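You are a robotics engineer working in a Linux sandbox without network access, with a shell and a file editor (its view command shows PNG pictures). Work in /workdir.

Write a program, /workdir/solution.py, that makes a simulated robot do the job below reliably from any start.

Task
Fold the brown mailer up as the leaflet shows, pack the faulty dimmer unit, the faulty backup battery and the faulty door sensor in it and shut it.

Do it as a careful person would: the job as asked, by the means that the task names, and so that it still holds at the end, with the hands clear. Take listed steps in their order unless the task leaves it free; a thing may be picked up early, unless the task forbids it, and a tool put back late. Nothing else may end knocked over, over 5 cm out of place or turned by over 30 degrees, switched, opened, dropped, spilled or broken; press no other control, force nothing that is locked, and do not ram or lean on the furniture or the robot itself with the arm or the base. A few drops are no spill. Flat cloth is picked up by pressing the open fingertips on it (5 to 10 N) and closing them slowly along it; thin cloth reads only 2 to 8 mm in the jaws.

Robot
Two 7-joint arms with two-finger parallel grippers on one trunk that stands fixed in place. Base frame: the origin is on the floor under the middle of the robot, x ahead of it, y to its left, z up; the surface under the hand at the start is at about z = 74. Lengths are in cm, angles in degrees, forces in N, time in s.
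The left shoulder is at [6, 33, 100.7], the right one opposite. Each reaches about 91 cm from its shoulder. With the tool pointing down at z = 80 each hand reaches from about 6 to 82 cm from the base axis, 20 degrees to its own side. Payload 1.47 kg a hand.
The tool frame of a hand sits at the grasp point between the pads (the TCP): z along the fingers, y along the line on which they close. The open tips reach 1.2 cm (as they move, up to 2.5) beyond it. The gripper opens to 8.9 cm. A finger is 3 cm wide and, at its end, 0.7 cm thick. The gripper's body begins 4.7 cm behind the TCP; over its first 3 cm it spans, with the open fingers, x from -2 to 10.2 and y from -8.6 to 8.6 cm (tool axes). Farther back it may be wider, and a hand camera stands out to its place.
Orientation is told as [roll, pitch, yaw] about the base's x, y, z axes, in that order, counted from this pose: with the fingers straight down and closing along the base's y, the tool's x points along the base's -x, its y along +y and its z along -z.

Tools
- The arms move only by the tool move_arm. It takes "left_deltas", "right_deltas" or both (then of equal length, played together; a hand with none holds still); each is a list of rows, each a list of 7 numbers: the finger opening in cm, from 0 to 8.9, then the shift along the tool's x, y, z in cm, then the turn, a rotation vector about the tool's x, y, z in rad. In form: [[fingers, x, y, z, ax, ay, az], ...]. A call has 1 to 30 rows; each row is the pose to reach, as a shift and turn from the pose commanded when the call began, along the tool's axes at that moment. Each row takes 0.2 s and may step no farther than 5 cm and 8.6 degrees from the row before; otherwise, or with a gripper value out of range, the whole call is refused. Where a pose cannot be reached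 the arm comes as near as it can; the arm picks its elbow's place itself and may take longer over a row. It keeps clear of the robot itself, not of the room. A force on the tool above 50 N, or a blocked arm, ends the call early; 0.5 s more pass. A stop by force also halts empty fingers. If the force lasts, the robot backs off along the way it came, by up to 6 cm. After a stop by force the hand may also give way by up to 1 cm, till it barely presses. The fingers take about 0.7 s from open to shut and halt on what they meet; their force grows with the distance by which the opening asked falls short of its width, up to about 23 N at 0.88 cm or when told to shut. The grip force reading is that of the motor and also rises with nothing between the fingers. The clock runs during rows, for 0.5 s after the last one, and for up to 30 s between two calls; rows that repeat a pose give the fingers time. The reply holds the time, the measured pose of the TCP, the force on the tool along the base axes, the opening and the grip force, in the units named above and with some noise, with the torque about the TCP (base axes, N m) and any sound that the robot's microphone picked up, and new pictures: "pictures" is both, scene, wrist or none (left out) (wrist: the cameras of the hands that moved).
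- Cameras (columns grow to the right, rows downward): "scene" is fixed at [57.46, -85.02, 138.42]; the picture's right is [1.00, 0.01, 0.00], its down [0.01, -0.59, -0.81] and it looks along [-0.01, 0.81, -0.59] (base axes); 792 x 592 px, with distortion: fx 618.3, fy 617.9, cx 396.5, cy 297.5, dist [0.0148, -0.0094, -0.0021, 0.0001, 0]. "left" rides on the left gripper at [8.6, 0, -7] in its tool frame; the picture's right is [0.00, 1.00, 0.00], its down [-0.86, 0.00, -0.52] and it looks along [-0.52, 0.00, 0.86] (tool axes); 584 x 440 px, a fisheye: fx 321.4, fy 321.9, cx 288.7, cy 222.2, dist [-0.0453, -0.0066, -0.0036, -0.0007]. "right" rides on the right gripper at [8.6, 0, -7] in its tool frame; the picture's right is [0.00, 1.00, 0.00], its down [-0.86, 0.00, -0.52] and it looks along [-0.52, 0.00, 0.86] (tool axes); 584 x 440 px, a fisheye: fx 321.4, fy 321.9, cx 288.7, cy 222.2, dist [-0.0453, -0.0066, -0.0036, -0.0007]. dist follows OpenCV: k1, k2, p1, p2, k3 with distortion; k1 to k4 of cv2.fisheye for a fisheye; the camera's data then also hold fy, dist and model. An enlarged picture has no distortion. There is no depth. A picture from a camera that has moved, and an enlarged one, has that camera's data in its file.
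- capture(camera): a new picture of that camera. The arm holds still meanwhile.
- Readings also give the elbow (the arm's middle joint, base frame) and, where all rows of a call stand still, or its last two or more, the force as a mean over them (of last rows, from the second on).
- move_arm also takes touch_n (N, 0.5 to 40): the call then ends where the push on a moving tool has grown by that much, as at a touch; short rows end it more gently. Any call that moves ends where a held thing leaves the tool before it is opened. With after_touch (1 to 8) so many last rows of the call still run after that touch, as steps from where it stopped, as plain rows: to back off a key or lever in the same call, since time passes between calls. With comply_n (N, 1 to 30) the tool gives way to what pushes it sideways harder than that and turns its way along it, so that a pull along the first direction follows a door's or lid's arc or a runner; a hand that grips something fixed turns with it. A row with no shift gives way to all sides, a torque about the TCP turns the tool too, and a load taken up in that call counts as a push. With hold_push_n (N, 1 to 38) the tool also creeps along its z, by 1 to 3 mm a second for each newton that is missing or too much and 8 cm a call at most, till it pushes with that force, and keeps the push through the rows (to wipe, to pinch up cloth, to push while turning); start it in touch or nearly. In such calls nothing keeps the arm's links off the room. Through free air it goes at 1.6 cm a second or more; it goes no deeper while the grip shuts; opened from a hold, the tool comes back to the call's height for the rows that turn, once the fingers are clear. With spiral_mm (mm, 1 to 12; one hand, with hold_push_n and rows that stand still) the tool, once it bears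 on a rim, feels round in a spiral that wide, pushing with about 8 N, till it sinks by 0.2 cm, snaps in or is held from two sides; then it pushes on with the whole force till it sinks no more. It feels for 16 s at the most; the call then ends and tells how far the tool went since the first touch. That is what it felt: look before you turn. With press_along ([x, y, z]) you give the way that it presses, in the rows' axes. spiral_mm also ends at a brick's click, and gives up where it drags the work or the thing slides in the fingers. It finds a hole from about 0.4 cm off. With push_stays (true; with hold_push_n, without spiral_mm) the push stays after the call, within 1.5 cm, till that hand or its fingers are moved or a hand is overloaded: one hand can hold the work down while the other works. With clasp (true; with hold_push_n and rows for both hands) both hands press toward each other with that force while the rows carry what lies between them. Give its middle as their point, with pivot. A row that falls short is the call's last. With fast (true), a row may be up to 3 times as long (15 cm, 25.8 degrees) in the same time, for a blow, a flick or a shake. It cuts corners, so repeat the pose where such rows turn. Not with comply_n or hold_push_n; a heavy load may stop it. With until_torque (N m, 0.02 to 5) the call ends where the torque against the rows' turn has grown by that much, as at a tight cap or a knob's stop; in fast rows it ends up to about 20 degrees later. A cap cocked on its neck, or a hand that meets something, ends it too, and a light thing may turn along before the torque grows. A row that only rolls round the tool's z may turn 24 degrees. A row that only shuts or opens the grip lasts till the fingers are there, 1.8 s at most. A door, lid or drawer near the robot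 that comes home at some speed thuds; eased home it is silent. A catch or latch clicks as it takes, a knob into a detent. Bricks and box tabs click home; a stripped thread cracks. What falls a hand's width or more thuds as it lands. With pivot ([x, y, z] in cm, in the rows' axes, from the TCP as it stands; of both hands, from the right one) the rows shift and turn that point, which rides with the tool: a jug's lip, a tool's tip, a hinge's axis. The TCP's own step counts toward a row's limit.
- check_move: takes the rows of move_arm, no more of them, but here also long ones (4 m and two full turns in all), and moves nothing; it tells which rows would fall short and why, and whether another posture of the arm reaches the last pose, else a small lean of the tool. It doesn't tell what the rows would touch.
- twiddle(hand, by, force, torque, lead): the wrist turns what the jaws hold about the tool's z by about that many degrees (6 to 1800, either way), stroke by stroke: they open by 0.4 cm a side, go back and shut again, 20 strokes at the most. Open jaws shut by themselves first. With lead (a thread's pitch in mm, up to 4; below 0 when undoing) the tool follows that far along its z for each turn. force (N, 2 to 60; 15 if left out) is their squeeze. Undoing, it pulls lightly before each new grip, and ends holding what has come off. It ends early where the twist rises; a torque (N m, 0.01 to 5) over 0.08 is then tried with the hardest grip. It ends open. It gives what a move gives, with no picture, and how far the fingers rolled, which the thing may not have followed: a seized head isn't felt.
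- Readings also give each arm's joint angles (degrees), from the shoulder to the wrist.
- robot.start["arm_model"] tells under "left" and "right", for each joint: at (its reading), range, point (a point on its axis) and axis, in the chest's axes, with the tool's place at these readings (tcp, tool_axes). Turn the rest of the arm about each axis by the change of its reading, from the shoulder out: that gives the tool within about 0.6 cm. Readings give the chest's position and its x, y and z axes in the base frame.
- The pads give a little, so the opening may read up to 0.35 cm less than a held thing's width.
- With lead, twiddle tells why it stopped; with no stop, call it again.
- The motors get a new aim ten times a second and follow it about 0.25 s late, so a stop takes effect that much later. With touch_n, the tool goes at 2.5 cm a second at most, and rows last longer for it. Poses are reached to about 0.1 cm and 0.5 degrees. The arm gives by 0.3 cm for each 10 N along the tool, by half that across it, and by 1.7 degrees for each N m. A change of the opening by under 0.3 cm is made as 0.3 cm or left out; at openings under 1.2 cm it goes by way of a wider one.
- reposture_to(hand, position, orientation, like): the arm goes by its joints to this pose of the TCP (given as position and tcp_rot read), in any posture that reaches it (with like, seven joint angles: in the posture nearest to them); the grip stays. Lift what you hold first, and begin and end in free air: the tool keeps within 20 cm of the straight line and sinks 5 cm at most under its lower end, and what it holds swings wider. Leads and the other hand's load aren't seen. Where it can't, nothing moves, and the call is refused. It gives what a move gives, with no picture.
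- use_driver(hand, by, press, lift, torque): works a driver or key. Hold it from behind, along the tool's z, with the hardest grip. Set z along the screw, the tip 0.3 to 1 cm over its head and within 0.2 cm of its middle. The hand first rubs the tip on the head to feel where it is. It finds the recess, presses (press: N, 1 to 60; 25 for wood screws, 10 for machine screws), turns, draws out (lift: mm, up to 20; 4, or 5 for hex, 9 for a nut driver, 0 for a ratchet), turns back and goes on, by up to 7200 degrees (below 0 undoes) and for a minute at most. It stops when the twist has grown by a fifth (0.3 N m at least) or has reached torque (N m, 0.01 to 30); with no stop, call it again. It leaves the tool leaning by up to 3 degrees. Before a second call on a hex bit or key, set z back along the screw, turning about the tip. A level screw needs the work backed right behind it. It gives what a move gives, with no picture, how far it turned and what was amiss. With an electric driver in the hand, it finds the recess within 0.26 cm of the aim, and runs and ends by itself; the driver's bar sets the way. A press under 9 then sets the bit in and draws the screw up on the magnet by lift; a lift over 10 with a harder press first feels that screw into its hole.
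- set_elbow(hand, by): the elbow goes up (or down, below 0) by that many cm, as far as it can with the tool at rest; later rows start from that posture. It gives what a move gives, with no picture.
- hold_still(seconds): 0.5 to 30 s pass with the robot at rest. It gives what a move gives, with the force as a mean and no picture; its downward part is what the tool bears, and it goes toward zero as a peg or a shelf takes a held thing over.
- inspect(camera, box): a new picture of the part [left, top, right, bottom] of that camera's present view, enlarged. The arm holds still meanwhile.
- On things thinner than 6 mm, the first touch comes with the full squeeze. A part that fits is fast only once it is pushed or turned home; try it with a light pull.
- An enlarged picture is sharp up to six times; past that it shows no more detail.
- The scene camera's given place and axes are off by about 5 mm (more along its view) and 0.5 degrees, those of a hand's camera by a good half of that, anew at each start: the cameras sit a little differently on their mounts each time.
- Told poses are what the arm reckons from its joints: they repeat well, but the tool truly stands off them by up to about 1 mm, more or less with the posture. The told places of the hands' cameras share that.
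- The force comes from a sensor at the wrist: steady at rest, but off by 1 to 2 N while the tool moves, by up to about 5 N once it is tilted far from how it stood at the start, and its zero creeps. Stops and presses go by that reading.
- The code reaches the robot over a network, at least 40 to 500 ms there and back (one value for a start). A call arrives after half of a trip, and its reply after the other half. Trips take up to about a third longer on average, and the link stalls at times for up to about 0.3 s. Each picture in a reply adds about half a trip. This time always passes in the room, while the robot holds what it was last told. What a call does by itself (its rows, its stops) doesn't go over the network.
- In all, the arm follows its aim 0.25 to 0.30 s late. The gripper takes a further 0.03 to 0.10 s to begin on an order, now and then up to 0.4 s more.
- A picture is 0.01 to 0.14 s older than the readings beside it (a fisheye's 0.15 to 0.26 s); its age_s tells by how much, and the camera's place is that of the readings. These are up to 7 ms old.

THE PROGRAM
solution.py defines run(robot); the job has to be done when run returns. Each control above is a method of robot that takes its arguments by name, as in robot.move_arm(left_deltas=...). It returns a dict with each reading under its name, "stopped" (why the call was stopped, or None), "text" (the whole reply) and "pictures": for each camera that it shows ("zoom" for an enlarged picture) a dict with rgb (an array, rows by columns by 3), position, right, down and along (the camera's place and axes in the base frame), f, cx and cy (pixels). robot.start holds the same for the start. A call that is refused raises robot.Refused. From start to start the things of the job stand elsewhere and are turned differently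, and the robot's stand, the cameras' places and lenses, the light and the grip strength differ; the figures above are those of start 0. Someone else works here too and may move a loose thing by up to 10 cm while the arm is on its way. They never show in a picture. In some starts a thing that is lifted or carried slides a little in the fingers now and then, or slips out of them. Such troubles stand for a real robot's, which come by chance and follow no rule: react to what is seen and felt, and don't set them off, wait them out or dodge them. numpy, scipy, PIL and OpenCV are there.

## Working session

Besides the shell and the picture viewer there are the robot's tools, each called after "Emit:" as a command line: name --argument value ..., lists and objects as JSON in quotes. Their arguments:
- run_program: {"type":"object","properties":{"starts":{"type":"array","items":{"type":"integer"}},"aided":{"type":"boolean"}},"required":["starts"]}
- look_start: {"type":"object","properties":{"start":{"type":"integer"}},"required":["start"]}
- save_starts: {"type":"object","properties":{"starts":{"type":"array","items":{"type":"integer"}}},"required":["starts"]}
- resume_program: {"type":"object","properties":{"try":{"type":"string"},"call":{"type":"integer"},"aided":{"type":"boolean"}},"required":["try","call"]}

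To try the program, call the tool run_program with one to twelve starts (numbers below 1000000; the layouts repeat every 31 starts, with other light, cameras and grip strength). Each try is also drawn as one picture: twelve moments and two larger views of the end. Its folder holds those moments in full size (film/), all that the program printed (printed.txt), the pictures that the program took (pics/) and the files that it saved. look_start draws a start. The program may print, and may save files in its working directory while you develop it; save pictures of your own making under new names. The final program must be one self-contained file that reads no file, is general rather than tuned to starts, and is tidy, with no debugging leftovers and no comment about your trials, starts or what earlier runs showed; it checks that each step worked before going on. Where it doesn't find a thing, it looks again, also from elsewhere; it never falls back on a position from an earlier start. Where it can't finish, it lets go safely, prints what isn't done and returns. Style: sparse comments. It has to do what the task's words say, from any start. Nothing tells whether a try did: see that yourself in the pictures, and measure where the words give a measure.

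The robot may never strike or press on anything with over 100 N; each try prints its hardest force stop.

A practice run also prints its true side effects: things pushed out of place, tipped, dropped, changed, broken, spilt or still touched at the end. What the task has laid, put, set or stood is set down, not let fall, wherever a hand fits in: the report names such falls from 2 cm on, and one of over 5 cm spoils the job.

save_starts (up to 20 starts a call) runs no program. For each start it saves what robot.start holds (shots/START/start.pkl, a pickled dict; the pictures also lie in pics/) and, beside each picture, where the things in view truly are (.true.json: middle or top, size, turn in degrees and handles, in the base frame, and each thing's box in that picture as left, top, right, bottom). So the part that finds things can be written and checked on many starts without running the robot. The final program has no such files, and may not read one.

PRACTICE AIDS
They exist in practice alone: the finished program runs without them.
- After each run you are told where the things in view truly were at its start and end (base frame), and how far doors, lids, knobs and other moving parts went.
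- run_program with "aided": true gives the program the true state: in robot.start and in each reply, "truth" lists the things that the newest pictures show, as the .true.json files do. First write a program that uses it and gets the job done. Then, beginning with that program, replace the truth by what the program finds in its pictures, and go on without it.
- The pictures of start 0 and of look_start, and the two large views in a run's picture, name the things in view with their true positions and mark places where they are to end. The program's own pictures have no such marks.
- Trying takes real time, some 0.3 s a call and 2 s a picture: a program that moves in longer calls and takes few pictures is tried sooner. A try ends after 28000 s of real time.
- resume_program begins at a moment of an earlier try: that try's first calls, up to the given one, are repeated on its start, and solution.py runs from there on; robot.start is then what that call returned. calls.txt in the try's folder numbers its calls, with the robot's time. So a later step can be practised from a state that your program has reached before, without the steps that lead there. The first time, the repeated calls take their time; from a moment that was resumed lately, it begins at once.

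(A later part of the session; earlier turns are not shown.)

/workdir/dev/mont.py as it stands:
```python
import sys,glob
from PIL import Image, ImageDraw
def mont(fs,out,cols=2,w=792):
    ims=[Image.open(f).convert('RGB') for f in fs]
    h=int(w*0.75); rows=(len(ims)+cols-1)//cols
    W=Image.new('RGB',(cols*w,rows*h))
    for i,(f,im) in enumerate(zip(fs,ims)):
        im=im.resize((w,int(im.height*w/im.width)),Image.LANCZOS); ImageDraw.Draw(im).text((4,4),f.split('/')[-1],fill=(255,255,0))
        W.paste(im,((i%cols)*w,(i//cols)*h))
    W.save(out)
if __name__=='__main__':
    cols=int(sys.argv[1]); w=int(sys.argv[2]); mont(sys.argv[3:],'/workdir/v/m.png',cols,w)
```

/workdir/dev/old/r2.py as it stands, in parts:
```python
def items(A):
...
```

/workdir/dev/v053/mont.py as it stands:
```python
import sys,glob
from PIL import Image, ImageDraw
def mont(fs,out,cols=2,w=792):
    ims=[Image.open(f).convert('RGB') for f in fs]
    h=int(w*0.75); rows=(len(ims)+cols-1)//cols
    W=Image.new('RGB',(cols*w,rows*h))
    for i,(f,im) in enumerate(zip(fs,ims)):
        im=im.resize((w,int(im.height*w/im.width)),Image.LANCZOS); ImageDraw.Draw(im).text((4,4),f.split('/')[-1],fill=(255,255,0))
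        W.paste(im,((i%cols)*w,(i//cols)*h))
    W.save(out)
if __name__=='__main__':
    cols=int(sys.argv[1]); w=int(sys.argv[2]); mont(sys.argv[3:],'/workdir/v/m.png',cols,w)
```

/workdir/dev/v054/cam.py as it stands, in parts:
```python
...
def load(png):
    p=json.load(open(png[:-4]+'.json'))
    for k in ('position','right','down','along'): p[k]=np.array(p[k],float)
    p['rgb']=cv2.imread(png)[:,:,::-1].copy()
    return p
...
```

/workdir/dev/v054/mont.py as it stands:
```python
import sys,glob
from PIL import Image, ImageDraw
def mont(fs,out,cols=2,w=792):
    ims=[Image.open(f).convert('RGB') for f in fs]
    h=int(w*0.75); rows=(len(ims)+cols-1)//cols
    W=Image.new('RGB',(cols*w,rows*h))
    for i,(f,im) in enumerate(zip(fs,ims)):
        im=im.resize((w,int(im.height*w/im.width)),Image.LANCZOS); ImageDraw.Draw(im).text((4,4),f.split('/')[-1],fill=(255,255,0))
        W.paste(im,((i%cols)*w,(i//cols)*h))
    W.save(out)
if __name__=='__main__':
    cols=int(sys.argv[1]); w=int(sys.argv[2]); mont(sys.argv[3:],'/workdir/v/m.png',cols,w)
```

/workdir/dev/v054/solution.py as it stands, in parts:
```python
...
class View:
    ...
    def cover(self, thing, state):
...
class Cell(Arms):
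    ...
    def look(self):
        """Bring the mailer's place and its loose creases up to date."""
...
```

View /workdir/v/m.png

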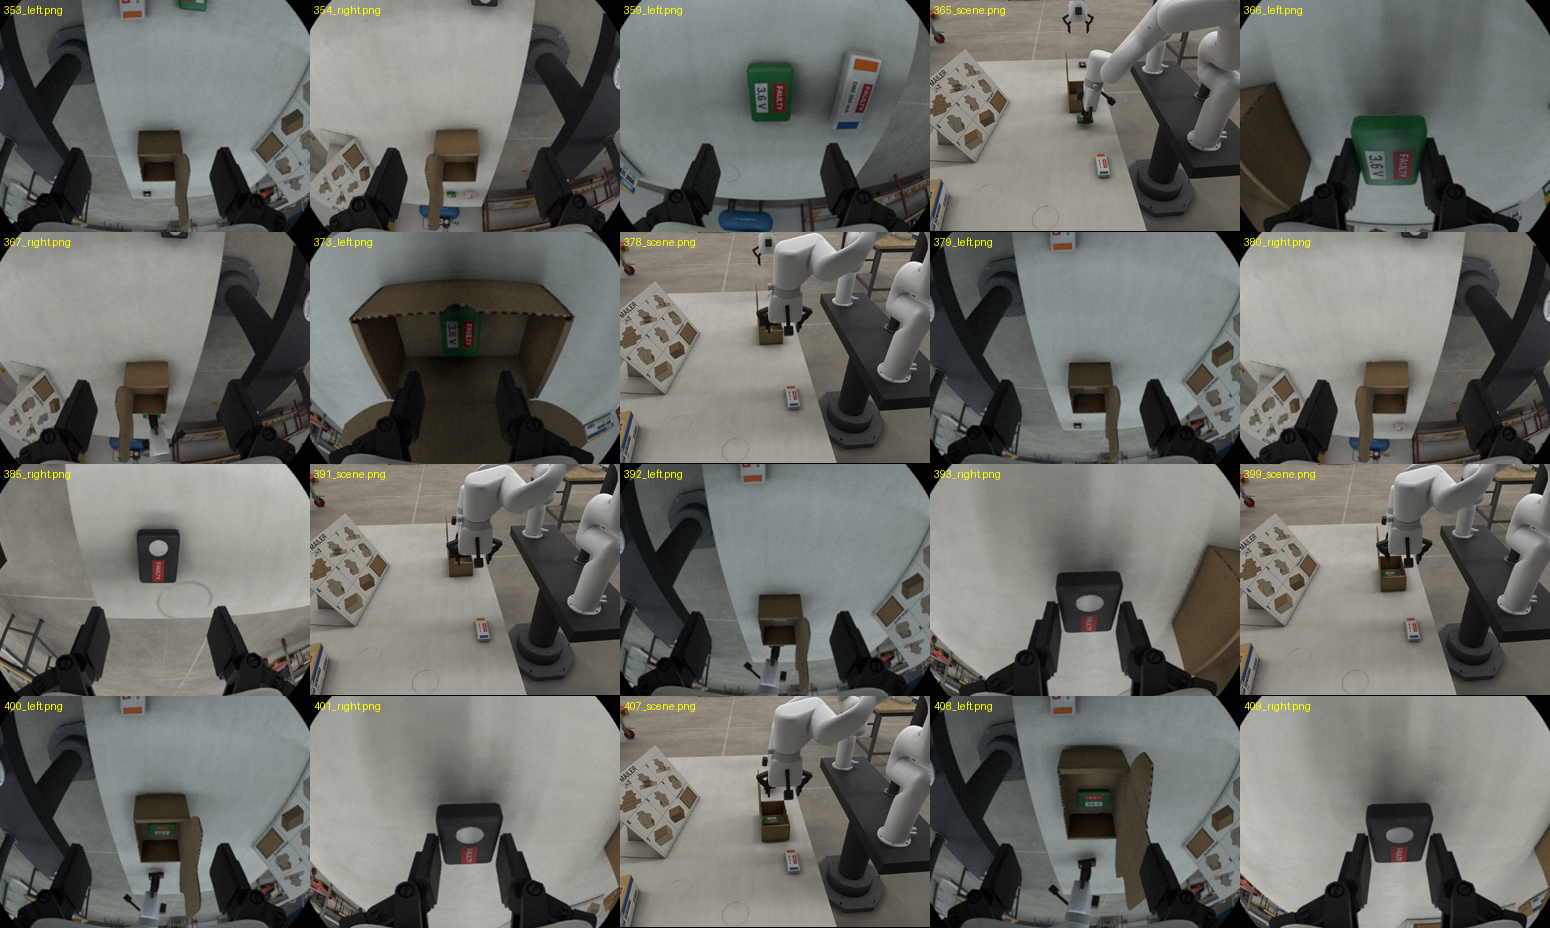

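```bash
cd /workdir; cat > /tmp/thand.py <<'E'
import glob, json, sys, numpy as np
from PIL import Image, ImageDraw
from multiprocessing import Pool
S={}; exec(open('/workdir/solution.py').read(),S)
C=np.array([[0,1,0],[-0.857,0,-0.515],[-0.515,0,0.857]])
def hand(j):
    R=np.array([j[k] for k in ('right','down','along')]).T@C
    return np.array(j['position'])-R@[8.6,0,-7],R
def one(f):
    j=json.load(open(f)); p,R=hand(j)
    j['rgb']=np.array(Image.open(f[:-4]+'png').convert('RGB')); v=S['View']('c',j,{})
    best=None
    for name,lean in (('battery',10),('sensor',10),('dimmer',17)):
        w=S['SIZE'][name][1]; g=S['grasp'](np.array([50,0,74.]),np.array([1.,0,0]),w,lean)
        Q=g.R@R.T; pic=dict(j); pic.update({k:Q@j[k] for k in ('right','down','along')},position=g.p+Q@(j['position']-p))
        vv=S['View']('c',pic,{})
        for yaw in (0,180):
            st,sh=S['fit'](S['ITEMS'][name],[vv],dict(x=50,y=0,z=0,yaw=yaw),dict(x=1,y=0.5,z=1,yaw=3),(2.0,1.3,0.8,0.5,0.4))
            if best is None or sh>best[0]: best=(sh,name,st['x']-50,st['y'],st['z'],S['wrap'](st['yaw'],180))
    return f,best
fs=[]
for d in sorted(glob.glob('/workdir/runs/05[234]_start*')):
    for f in sorted(glob.glob(d+'/pics/*t.json')):
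        if int(f.split('/')[-1][:3])<300: continue
        p,R=hand(json.load(open(f)))
        if p[2]<81.5 and R[2,2]<-0.9 and -R[0,0]>0.5 and abs(R[2,0])>0.1 and p[0]>48 and 'true' not in f: fs.append(f)
with Pool(4) as P: R=P.map(one,fs)
import collections
by=collections.defaultdict(list)
for f,b in R: by[b[1]].append((f,b))
odd=[]
for k,l in by.items():
    a=np.array([[b[0],*b[2:]] for _,b in l]); m=np.median(a,0); print(k,len(l),'median',m.round(2))
    for (f,b),r in zip(l,a):
        if np.abs(r-m)[1:4].max()>0.45 or r[0]<0.6: print('  ',f.split('/')[3],f.split('/')[-1][:-5],r.round(2)); odd.append(f[:-4]+'png')
open('/tmp/odd.txt','w').write(' '.join(odd))
E
OMP_NUM_THREADS=1 timeout 560 python3 /tmp/thand.py | head -50
```

```text
battery 36 median [ 0.93  0.01  0.04 -0.03 -0.08]
   052_start10 344_left [ 0.93  0.67  0.1   0.24 -0.33]
   053_start409 340_left [ 0.91  0.52 -0.06  0.42  0.37]
   053_start411 342_left [ 0.93 -0.24 -0.09 -0.49 -0.16]
   054_start10028 345_left [ 0.91  0.06 -0.11 -0.55  0.4 ]
   054_start5027 357_left [ 0.93 -0.06 -0.16 -0.49 -0.18]
sensor 249 median [ 0.1  -0.46  0.01  0.49  0.01]
   052_start10 371_right [ 0.67  0.03  0.17  0.2  -0.13]
   052_start10 418_left [ 0.07  0.01 -0.11  0.12  0.18]
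   052_start10 430_left [ 0.07  0.01 -0.1   0.12  0.18]
   052_start10 443_left [ 0.07  0.01 -0.09  0.1   0.15]
   052_start10 456_right [ 0.1  -0.66  0.13  0.91  0.04]
   052_start10 469_right [ 0.07 -0.12  0.21  0.42 -0.01]
   052_start10 474_right [ 0.1  -0.66  0.14  0.92  0.04]
   052_start11 396_right [ 0.62 -0.38 -0.09 -0.54  0.03]
   052_start11 443_left [ 0.1  -0.61 -0.04  0.69  0.05]
   052_start11 455_left [ 0.1  -0.61 -0.04  0.69  0.05]
   052_start11 468_left [ 0.12 -0.72  0.11  1.63  0.22]
   052_start11 481_right [ 0.1  -0.63 -0.08  0.55 -0.13]
   052_start11 494_right [ 0.1  -0.62 -0.08  0.55 -0.13]
   052_start11 499_right [ 0.1  -0.62 -0.07  0.56 -0.13]
   052_start17 379_right [ 0.67  0.23 -0.08 -0.17 -0.08]
   052_start17 426_left [ 0.07  0.01 -0.1   0.11  0.26]
   052_start17 438_left [ 0.07  0.01 -0.09  0.1   0.26]
   052_start17 451_left [ 0.07  0.01 -0.08  0.09  0.25]
   052_start17 464_right [ 0.07 -0.01  0.09  0.12 -0.14]
   052_start17 477_right [ 0.07  0.    0.08  0.1  -0.14]
   052_start17 482_right [ 0.07  0.    0.06  0.07 -0.21]
   052_start21 394_right [ 0.57 -0.2   0.01 -0.01  0.16]
   052_start21 441_left [ 0.07  0.   -0.05  0.06  0.17]
   052_start21 453_left [ 0.07  0.   -0.05  0.06  0.17]
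   052_start21 466_left [ 0.07  0.   -0.05  0.06  0.17]
   052_start21 479_right [ 0.07  0.01  0.13  0.15 -0.13]
   052_start21 492_right [ 0.07  0.01  0.13  0.16 -0.13]
   052_start21 497_right [ 0.07  0.01  0.15  0.19 -0.12]
   052_start22 369_right [ 0.67 -0.25 -0.17 -0.46  0.07]
   052_start22 416_left [ 0.14 -1.02  0.26  1.66  0.21]
   052_start22 428_left [ 0.14 -1.02  0.26  1.66  0.2 ]
   052_start22 441_left [ 0.12 -1.03  0.26  1.64  0.18]
   052_start22 454_right [ 0.1  -0.03 -0.02  0.   -0.23]
   052_start22 467_right [ 0.12 -0.77 -0.19  0.85 -0.13]
   052_start22 472_right [ 0.07 -0.67 -0.15  0.54 -0.13]
   052_start23 371_right [ 0.64 -0.74  0.05 -0.55  0.02]
   052_start23 418_left [ 0.12 -0.7   0.04  1.52  0.11]
   052_start23 430_left [ 0.12 -0.63  0.07  1.55  0.15]
   052_start23 443_left [ 0.12 -0.7   0.04  1.53  0.11]
   052_start23 456_right [ 0.12 -0.71 -0.09  0.83 -0.1 ]
   052_start23 469_right [ 0.12 -0.71 -0.09  0.82 -0.1 ]
   052_start23 474_right [ 0.12 -0.71 -0.09  0.84 -0.1 ]
   052_start24 382_right [ 0.69 -0.52 -0.22 -0.26 -0.22]
```

```bash
cd /workdir; sed -i 's/^for f,b in R: by\[b\[1\]\].append((f,b))/for f,b in R:\n    if b[0]>0.2 or "9004" in f: by[b[1]].append((f,b))/; s/if np.abs(r-m)\[1:4\].max()>0.45 or r\[0\]<0.6:/if np.abs(r-m)[1:4].max()>0.75 or r[0]<0.45:/' /tmp/thand.py; OMP_NUM_THREADS=1 timeout 560 python3 /tmp/thand.py | head -40; python3 dev/mont.py 5 310 $(cat /tmp/odd.txt | cut -d' ' -f1-15)
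```

```text
battery 36 median [ 0.93  0.01  0.04 -0.03 -0.08]
sensor 38 median [ 0.67 -0.08 -0.02 -0.2  -0.07]
   054_start9004 393_right [ 0.67  0.5  -0.37 -1.   -0.07]
   054_start9004 401_right [ 0.67  0.51 -0.37 -1.   -0.06]
   054_start9004 409_right [ 0.69  0.75 -0.36 -1.06  0.33]
dimmer 34 median [ 1.   -0.    0.01 -0.03 -0.02]
```

View /workdir/v/m.png

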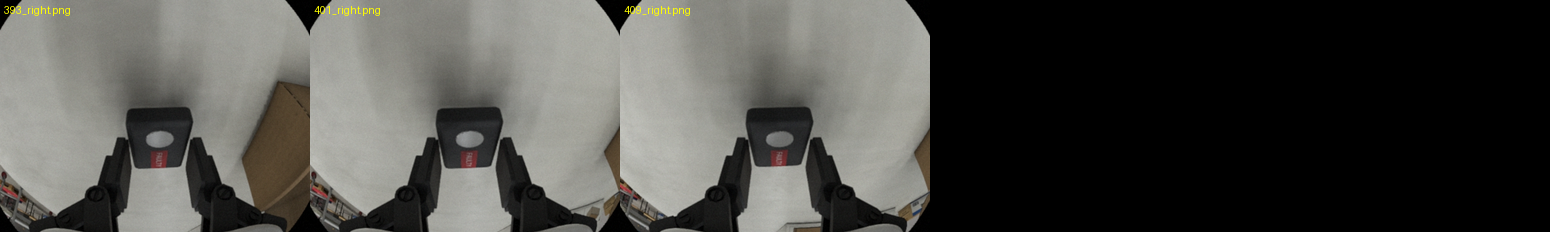

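```bash
cd /workdir; cat > dev/lastlook.py <<'E'
# replays survey + the final lid look on a run's pictures: lastlook.py RUNGLOB
import glob, json, sys, numpy as np, cv2
from PIL import Image
from multiprocessing import Pool
S={}; exec(open('/workdir/solution.py').read(),S)
def pic(f):
    j=json.load(open(f)); j['rgb']=np.array(Image.open(f[:-4]+'png').convert('RGB')); return j
def setup(d):
    fs=[f for f in sorted(glob.glob(d+'/pics/*.json')) if 'true' not in f]
    cam=lambda f:f.split('_')[-1][:-5]
    A=S['Cell'].__new__(S['Cell']); A.mounts={}; A.loose={}; A.idle=lambda h:False
    views=[S['View'](cam(f),pic(f),A.mounts) for f in fs[:10]]
    spread={(c,k):(0.8,0.5)[k//3] if c=='scene' else 0.35 for c in S['CAMERAS'] for k in range(6)}
    _,rough=S['scan'](S['MAILER'],views[-5:],dict(x=60,y=0,yaw=0),S['grid'](60,0,22,30,2),np.arange(0,360,6),1.5)
    st,sh=S['fit'](S['MAILER'],views,rough,dict(spread,x=2,y=2,yaw=5),(3.0,2.0,1.3,0.8,0.5,0.4))
    A.mounts.update({k:st[k] for k in spread}); A.edge=S['table_edge'](views)
    return A,fs,lambda l:[S['View'](cam(f),pic(f),A.mounts) for f in l]
def ratio(A,angles):
    r=[]
    for v in A.seen:
        known=cv2.dilate(v.cover(S['MAILER'],A.box)[0],np.ones((7,7))); extra=v.cover(S['MAILER'],{**A.box,**angles})[0]>known
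        r.append((v.maps[0][extra].sum(),extra.sum()))
    r=np.array(r); return r[:,0].sum()/max(150,r[:,1].sum())
def one(d):
    A,fs,V=setup(d); b=S['both']
    A.box=dict(x=np.clip(A.edge[0]+11,54,60)-1,y=-14,yaw=-90,back=90,front=90,lid=90,tuck=90,**b('outer',90),**b('top',80),**b('inner',100),**b('front ear',90),**b('back ear',90),**b('wing',94))
    A.loose={'back':4,'front':3,'lid':4,'tuck':4,**b('wing',5)}
    A.views=lambda:V(fs[-3:]); A.look()
    return d.split('/')[-1]+' '+' '.join(f'{k}={A.box[k]:.1f}' for k in ('x','y','yaw','back','lid','tuck'))+' | '+' '.join(f"{ratio(A,{'lid':l,'tuck':t}):.2f}" for l,t in ((0,55),(30,55),(55,55),(72,90)))
if __name__=='__main__':
    with Pool(4) as P: print(*P.map(one,[d for d in sorted(glob.glob(sys.argv[1])) if '9004' not in d]),sep='\n')
E
OMP_NUM_THREADS=1 timeout 570 python3 dev/lastlook.py '/workdir/runs/05[34]_start*'; python3 dev/mont.py 3 520 $(ls runs/054_start10028/pics/*.png | tail -6)
```

```text
053_start400 x=52.9 y=-14.0 yaw=-89.7 back=91.3 lid=84.4 tuck=88.9 | 0.00 0.01 0.00 0.00
053_start401 x=53.0 y=-14.1 yaw=-90.7 back=91.5 lid=84.5 tuck=88.3 | 0.00 0.01 0.00 0.00
053_start402 x=53.0 y=-13.9 yaw=-89.9 back=91.3 lid=84.5 tuck=88.8 | 0.00 0.00 0.00 0.00
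053_start405 x=53.0 y=-14.0 yaw=-90.3 back=91.5 lid=85.0 tuck=91.0 | 0.01 0.01 0.00 0.00
053_start409 x=53.0 y=-14.1 yaw=-90.2 back=91.3 lid=84.0 tuck=87.2 | 0.00 0.01 0.00 0.00
053_start410 x=59.1 y=-13.9 yaw=-90.3 back=91.4 lid=85.3 tuck=91.6 | 0.00 0.00 0.00 0.00
053_start411 x=52.8 y=-14.0 yaw=-90.2 back=91.2 lid=85.1 tuck=88.8 | 0.00 0.01 0.00 0.00
053_start416 x=55.3 y=-14.0 yaw=-90.8 back=91.4 lid=85.5 tuck=88.6 | 0.00 0.00 0.00 0.00
053_start419 x=53.0 y=-14.1 yaw=-89.9 back=91.6 lid=84.6 tuck=87.7 | 0.00 0.01 0.00 0.00
053_start421 x=55.1 y=-14.0 yaw=-89.9 back=91.4 lid=85.3 tuck=88.4 | 0.00 0.00 0.00 0.00
053_start429 x=53.1 y=-14.2 yaw=-90.5 back=91.4 lid=84.6 tuck=91.2 | 0.00 0.00 0.00 0.00
053_start430 x=52.9 y=-13.9 yaw=-89.6 back=91.3 lid=83.5 tuck=88.0 | 0.00 0.01 0.00 0.00
054_start10028 x=53.0 y=-13.9 yaw=-89.0 back=91.7 lid=82.9 tuck=91.8 | 0.00 0.01 0.00 0.00
054_start1023 x=53.0 y=-14.1 yaw=-90.4 back=91.4 lid=84.5 tuck=91.0 | 0.00 0.01 0.00 0.00
054_start11022 x=53.1 y=-14.0 yaw=-90.3 back=91.5 lid=84.6 tuck=91.0 | 0.01 0.01 0.00 0.00
054_start12016 x=52.8 y=-14.0 yaw=-90.2 back=91.3 lid=84.9 tuck=87.9 | 0.00 0.01 0.00 0.00
054_start2016 x=52.9 y=-14.1 yaw=-90.1 back=91.2 lid=84.8 tuck=88.4 | 0.00 0.01 0.00 0.00
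054_start3010 x=53.2 y=-14.0 yaw=-90.4 back=91.4 lid=84.8 tuck=88.6 | 0.01 0.01 0.00 0.00
054_start4003 x=53.0 y=-14.0 yaw=-90.2 back=91.3 lid=85.1 tuck=88.4 | 0.00 0.01 0.00 0.00
054_start5027 x=52.9 y=-13.9 yaw=-90.6 back=91.3 lid=85.1 tuck=90.5 | 0.00 0.01 0.00 0.00
054_start6023 x=53.2 y=-14.0 yaw=-90.0 back=91.2 lid=84.4 tuck=89.0 | 0.00 0.00 0.00 0.00
054_start7016 x=53.1 y=-14.1 yaw=-90.2 back=91.8 lid=84.1 tuck=90.2 | 0.00 0.00 0.00 0.00
054_start8010 x=55.1 y=-13.9 yaw=-89.4 back=91.4 lid=85.3 tuck=90.5 | 0.00 0.00 0.00 0.00
```

View /workdir/v/m.png

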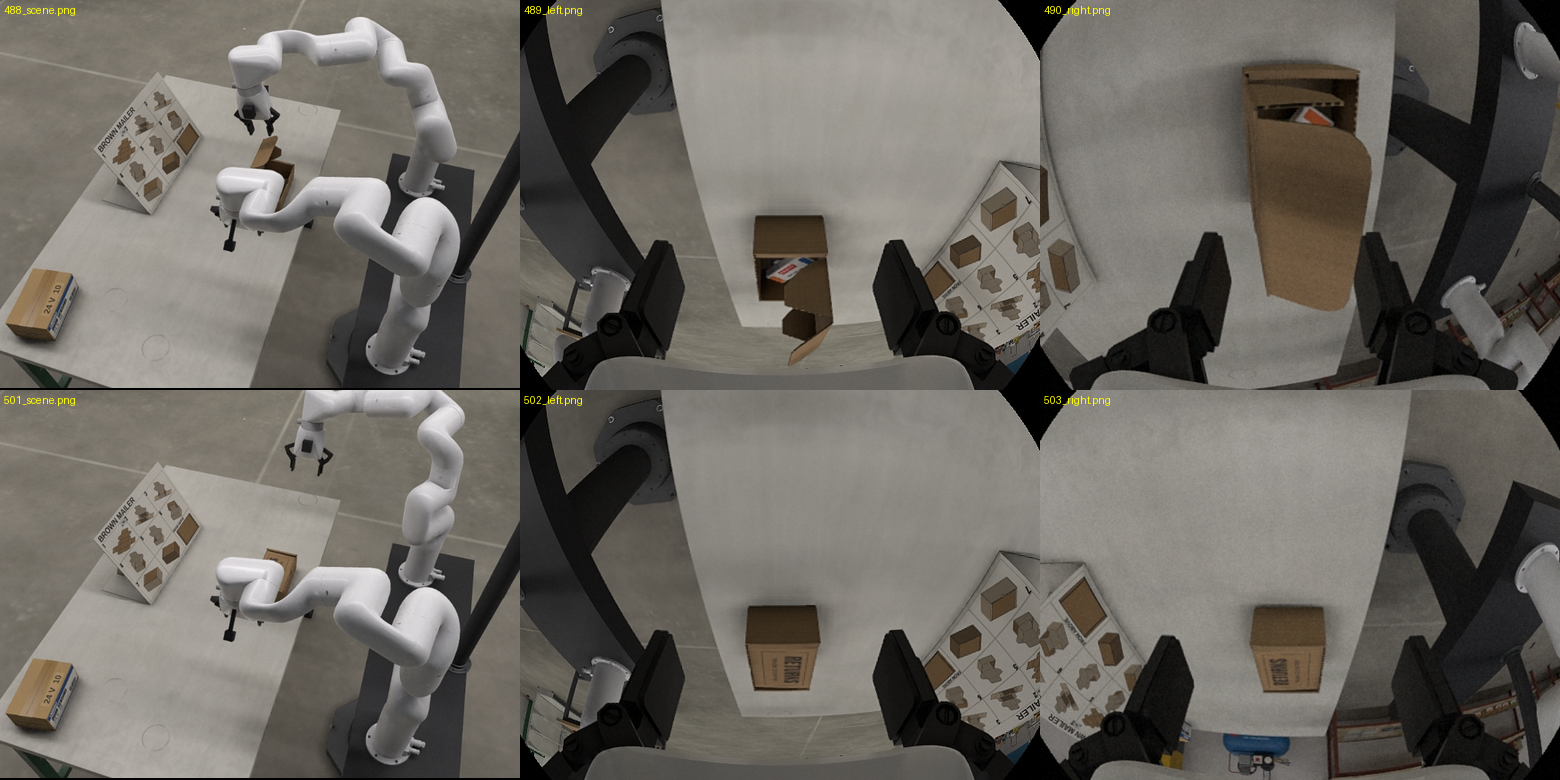

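```bash
cd /workdir; sed -n '/^22[0-6] /p;/^23[5-8] /p' runs/052_start11/full.txt | cut -c1-210; python3 - <<'E'
import pickle,glob,re
for d in sorted(glob.glob('runs/05[12]_start*')):
    L=open(d+'/log.txt').read(); m=re.search(r'DONE ears right (\d+)',L)
    if not m: continue
    n=int(m.group(1)); K=[k for k in pickle.load(open(d+'/kept.pkl','rb')) if k['call']<=n][-1]; T=K['truth']
    w=re.search(r'on wall.*',L[m.end():]).group(0)
    lk=re.findall(r'look\[.*',L[:m.start()])[-1]
    print(d[5:],'Rfe',T.get('right front ear'),'front',T.get('front'),re.search(r'err \S+',lk).group(0),w[14:80])
E
```

```text
220 382s move r | 48.4,5.8,80.4 r1,-20,-90 F-0,1,4 w0.30 q-119,-20,147,127,51,36,78 | 52.0,-34.0,98.9 r0,-15,91 F-0,-0,0 w8.88 q23,-1,-31,115,16,69,75
221 384s move r | 48.4,5.8,80.4 r1,-20,-90 F-0,1,5 w0.30 q-119,-20,147,127,51,36,78 | 52.0,-34.1,99.0 r0,-15,91 F-0,-0,0 w2.96 q23,-1,-31,115,16,70,75
222 386s repo r | 48.4,5.8,80.4 r1,-20,-90 F0,0,4 w0.30 q-119,-20,147,127,51,36,78 | 52.0,-34.0,99.0 r-0,-20,90 F-0,-0,1 w2.96 q22,-1,-32,115,20,70,72
223 388s move r | 48.4,5.8,80.4 r1,-20,-90 F0,0,4 w0.30 q-119,-20,147,127,51,36,78 | 48.6,-7.9,86.7 r0,-20,91 F-0,-0,0 w2.96 q37,8,-13,128,32,41,90
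224 391s move r | 48.1,5.8,80.2 r1,-20,-91 F-1,-0,3 w0.33 q-119,-20,147,127,52,36,77 | 49.0,-5.2,81.1 r-0,-20,91 F3,5,14 w3.51 q41,18,-12,125,41,34,85
225 392s move r | 48.1,5.7,80.3 r1,-20,-91 F-1,0,3 w0.33 q-119,-20,147,127,52,36,77 | 49.0,-5.2,81.0 r-0,-20,91 F0,-1,-2 w3.59 q41,18,-12,125,41,34,85
226 394s move r | 48.1,5.8,80.2 r1,-20,-91 F-0,-0,1 w0.30 q-119,-20,147,127,52,36,77 | 49.0,-8.0,88.7 r-0,-20,91 F-0,-0,1 w5.81 q40,7,-16,126,30,43,92
235 405s repo r | 48.1,5.8,80.2 r1,-20,-91 F-0,-0,1 w0.30 q-119,-20,147,127,52,36,77 | 52.0,-34.0,99.0 r0,-20,90 F-0,-0,0 w2.96 q20,-0,-30,115,20,71,72
236 407s move r | 48.1,5.8,80.2 r1,-20,-91 F-0,-1,1 w0.30 q-119,-20,147,127,52,36,77 | 48.3,-7.8,86.8 r-0,-20,90 F-0,-0,1 w2.96 q36,8,-10,129,31,39,92
237 410s move r | 48.2,5.8,80.2 r1,-20,-90 F3,-1,1 w0.33 q-119,-20,147,127,52,36,78 | 48.3,-5.4,80.1 r-0,-20,90 F-3,0,0 w0.33 q38,18,-9,128,41,31,85
238 413s move l | 48.0,8.5,87.7 r1,-20,-91 F-0,-1,0 w4.00 q-113,-7,137,129,36,42,88 | 48.3,-5.5,80.2 r-0,-20,90 F-1,-1,2 w0.30 q38,18,-9,128,41,31,85
051_start0 Rfe 92.1 front 89.5 err 0.1,-0.0,-0.1 | L F3,-1,1 w0.30 | R F-3,0,1 w0.30
051_start1 Rfe 91.7 front 89.5 err 0.1,0.1,0.0 | L w0.27 | R w0.27
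051_start15 Rfe 91.6 front 89.0 err -0.0,-0.0,0.0 | L w0.29 | R w0.29
051_start18 Rfe 92.7 front 89.7 err 0.0,0.1,0.2 | L w0.28 | R F3,2,-0 w0.32
051_start19 Rfe 94.7 front 89.3 err -0.0,0.2,0.2 | L e0.3 0d w0.28 | R w0.32
051_start21 Rfe 93.4 front 89.2 err 0.1,-0.0,0.2 | L w0.28 | R F-3,1,-0 w0.32
051_start25 Rfe 93.0 front 89.3 err -0.0,-0.0,0.3 | L e0.3 1d F3,-0,1 w0.32 | R F-3,0,1 w0.32
051_start5 Rfe 91.9 front 89.5 err -0.1,-0.0,-0.5 | L e0.3 0d w0.32 | R w0.28
051_start9 Rfe 93.4 front 89.7 err 0.0,0.1,0.3 | L w0.29 | R w0.29
052_start10 Rfe 91.9 front 89.5 err -0.0,0.3,-0.4 | L F0,0,5 w0.27 | R w0.27
052_start11 Rfe 90.7 front 89.3 err 0.2,-0.0,0.4 | L F-1,-0,3 w0.33 | R e1.2 0d F3,5,14 w3.51
052_start17 Rfe 93.8 front 89.4 err -0.0,0.3,-0.0 | L e0.3 0d F1,1,3 w0.28 | R F-0,-3,-0 w0.28
052_start21 Rfe 92.1 front 89.5 err 0.2,0.6,0.6 | L e0.3 1d F3,0,2 w0.32 | R F-3,0,-0 w0.28
052_start22 Rfe 96.7 front 89.7 err -0.0,0.1,-0.0 | L F1,0,3 w0.28 | R w0.28
052_start23 Rfe 95.7 front 89.6 err 0.0,0.3,-0.2 | L e0.4 0d F2,0,4 w0.27 | R w0.30
052_start24 Rfe 94.0 front 89.6 err 0.1,0.4,-0.2 | L e0.3 0d F2,0,3 w0.32 | R w0.32
052_start25 Rfe 92.6 front 89.7 err -0.0,0.2,0.5 | L F0,-1,4 w0.27 | R w0.27
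052_start37 Rfe 95.9 front 89.8 err -0.0,0.2,0.1 | L F-1,0,4 w0.28 | R w0.32
052_start38 Rfe 93.4 front 89.5 err 0.1,0.3,0.6 | L e0.3 1d F3,0,3 w0.32 | R w0.29
052_start39 Rfe 94.1 front 89.7 err 0.1,0.0,-0.0 | L F1,0,3 w0.32 | R w0.32
052_start4 Rfe 94.4 front 89.4 err -0.1,0.2,0.1 | L e0.4 0d F1,0,3 w0.28 | R w0.32
```

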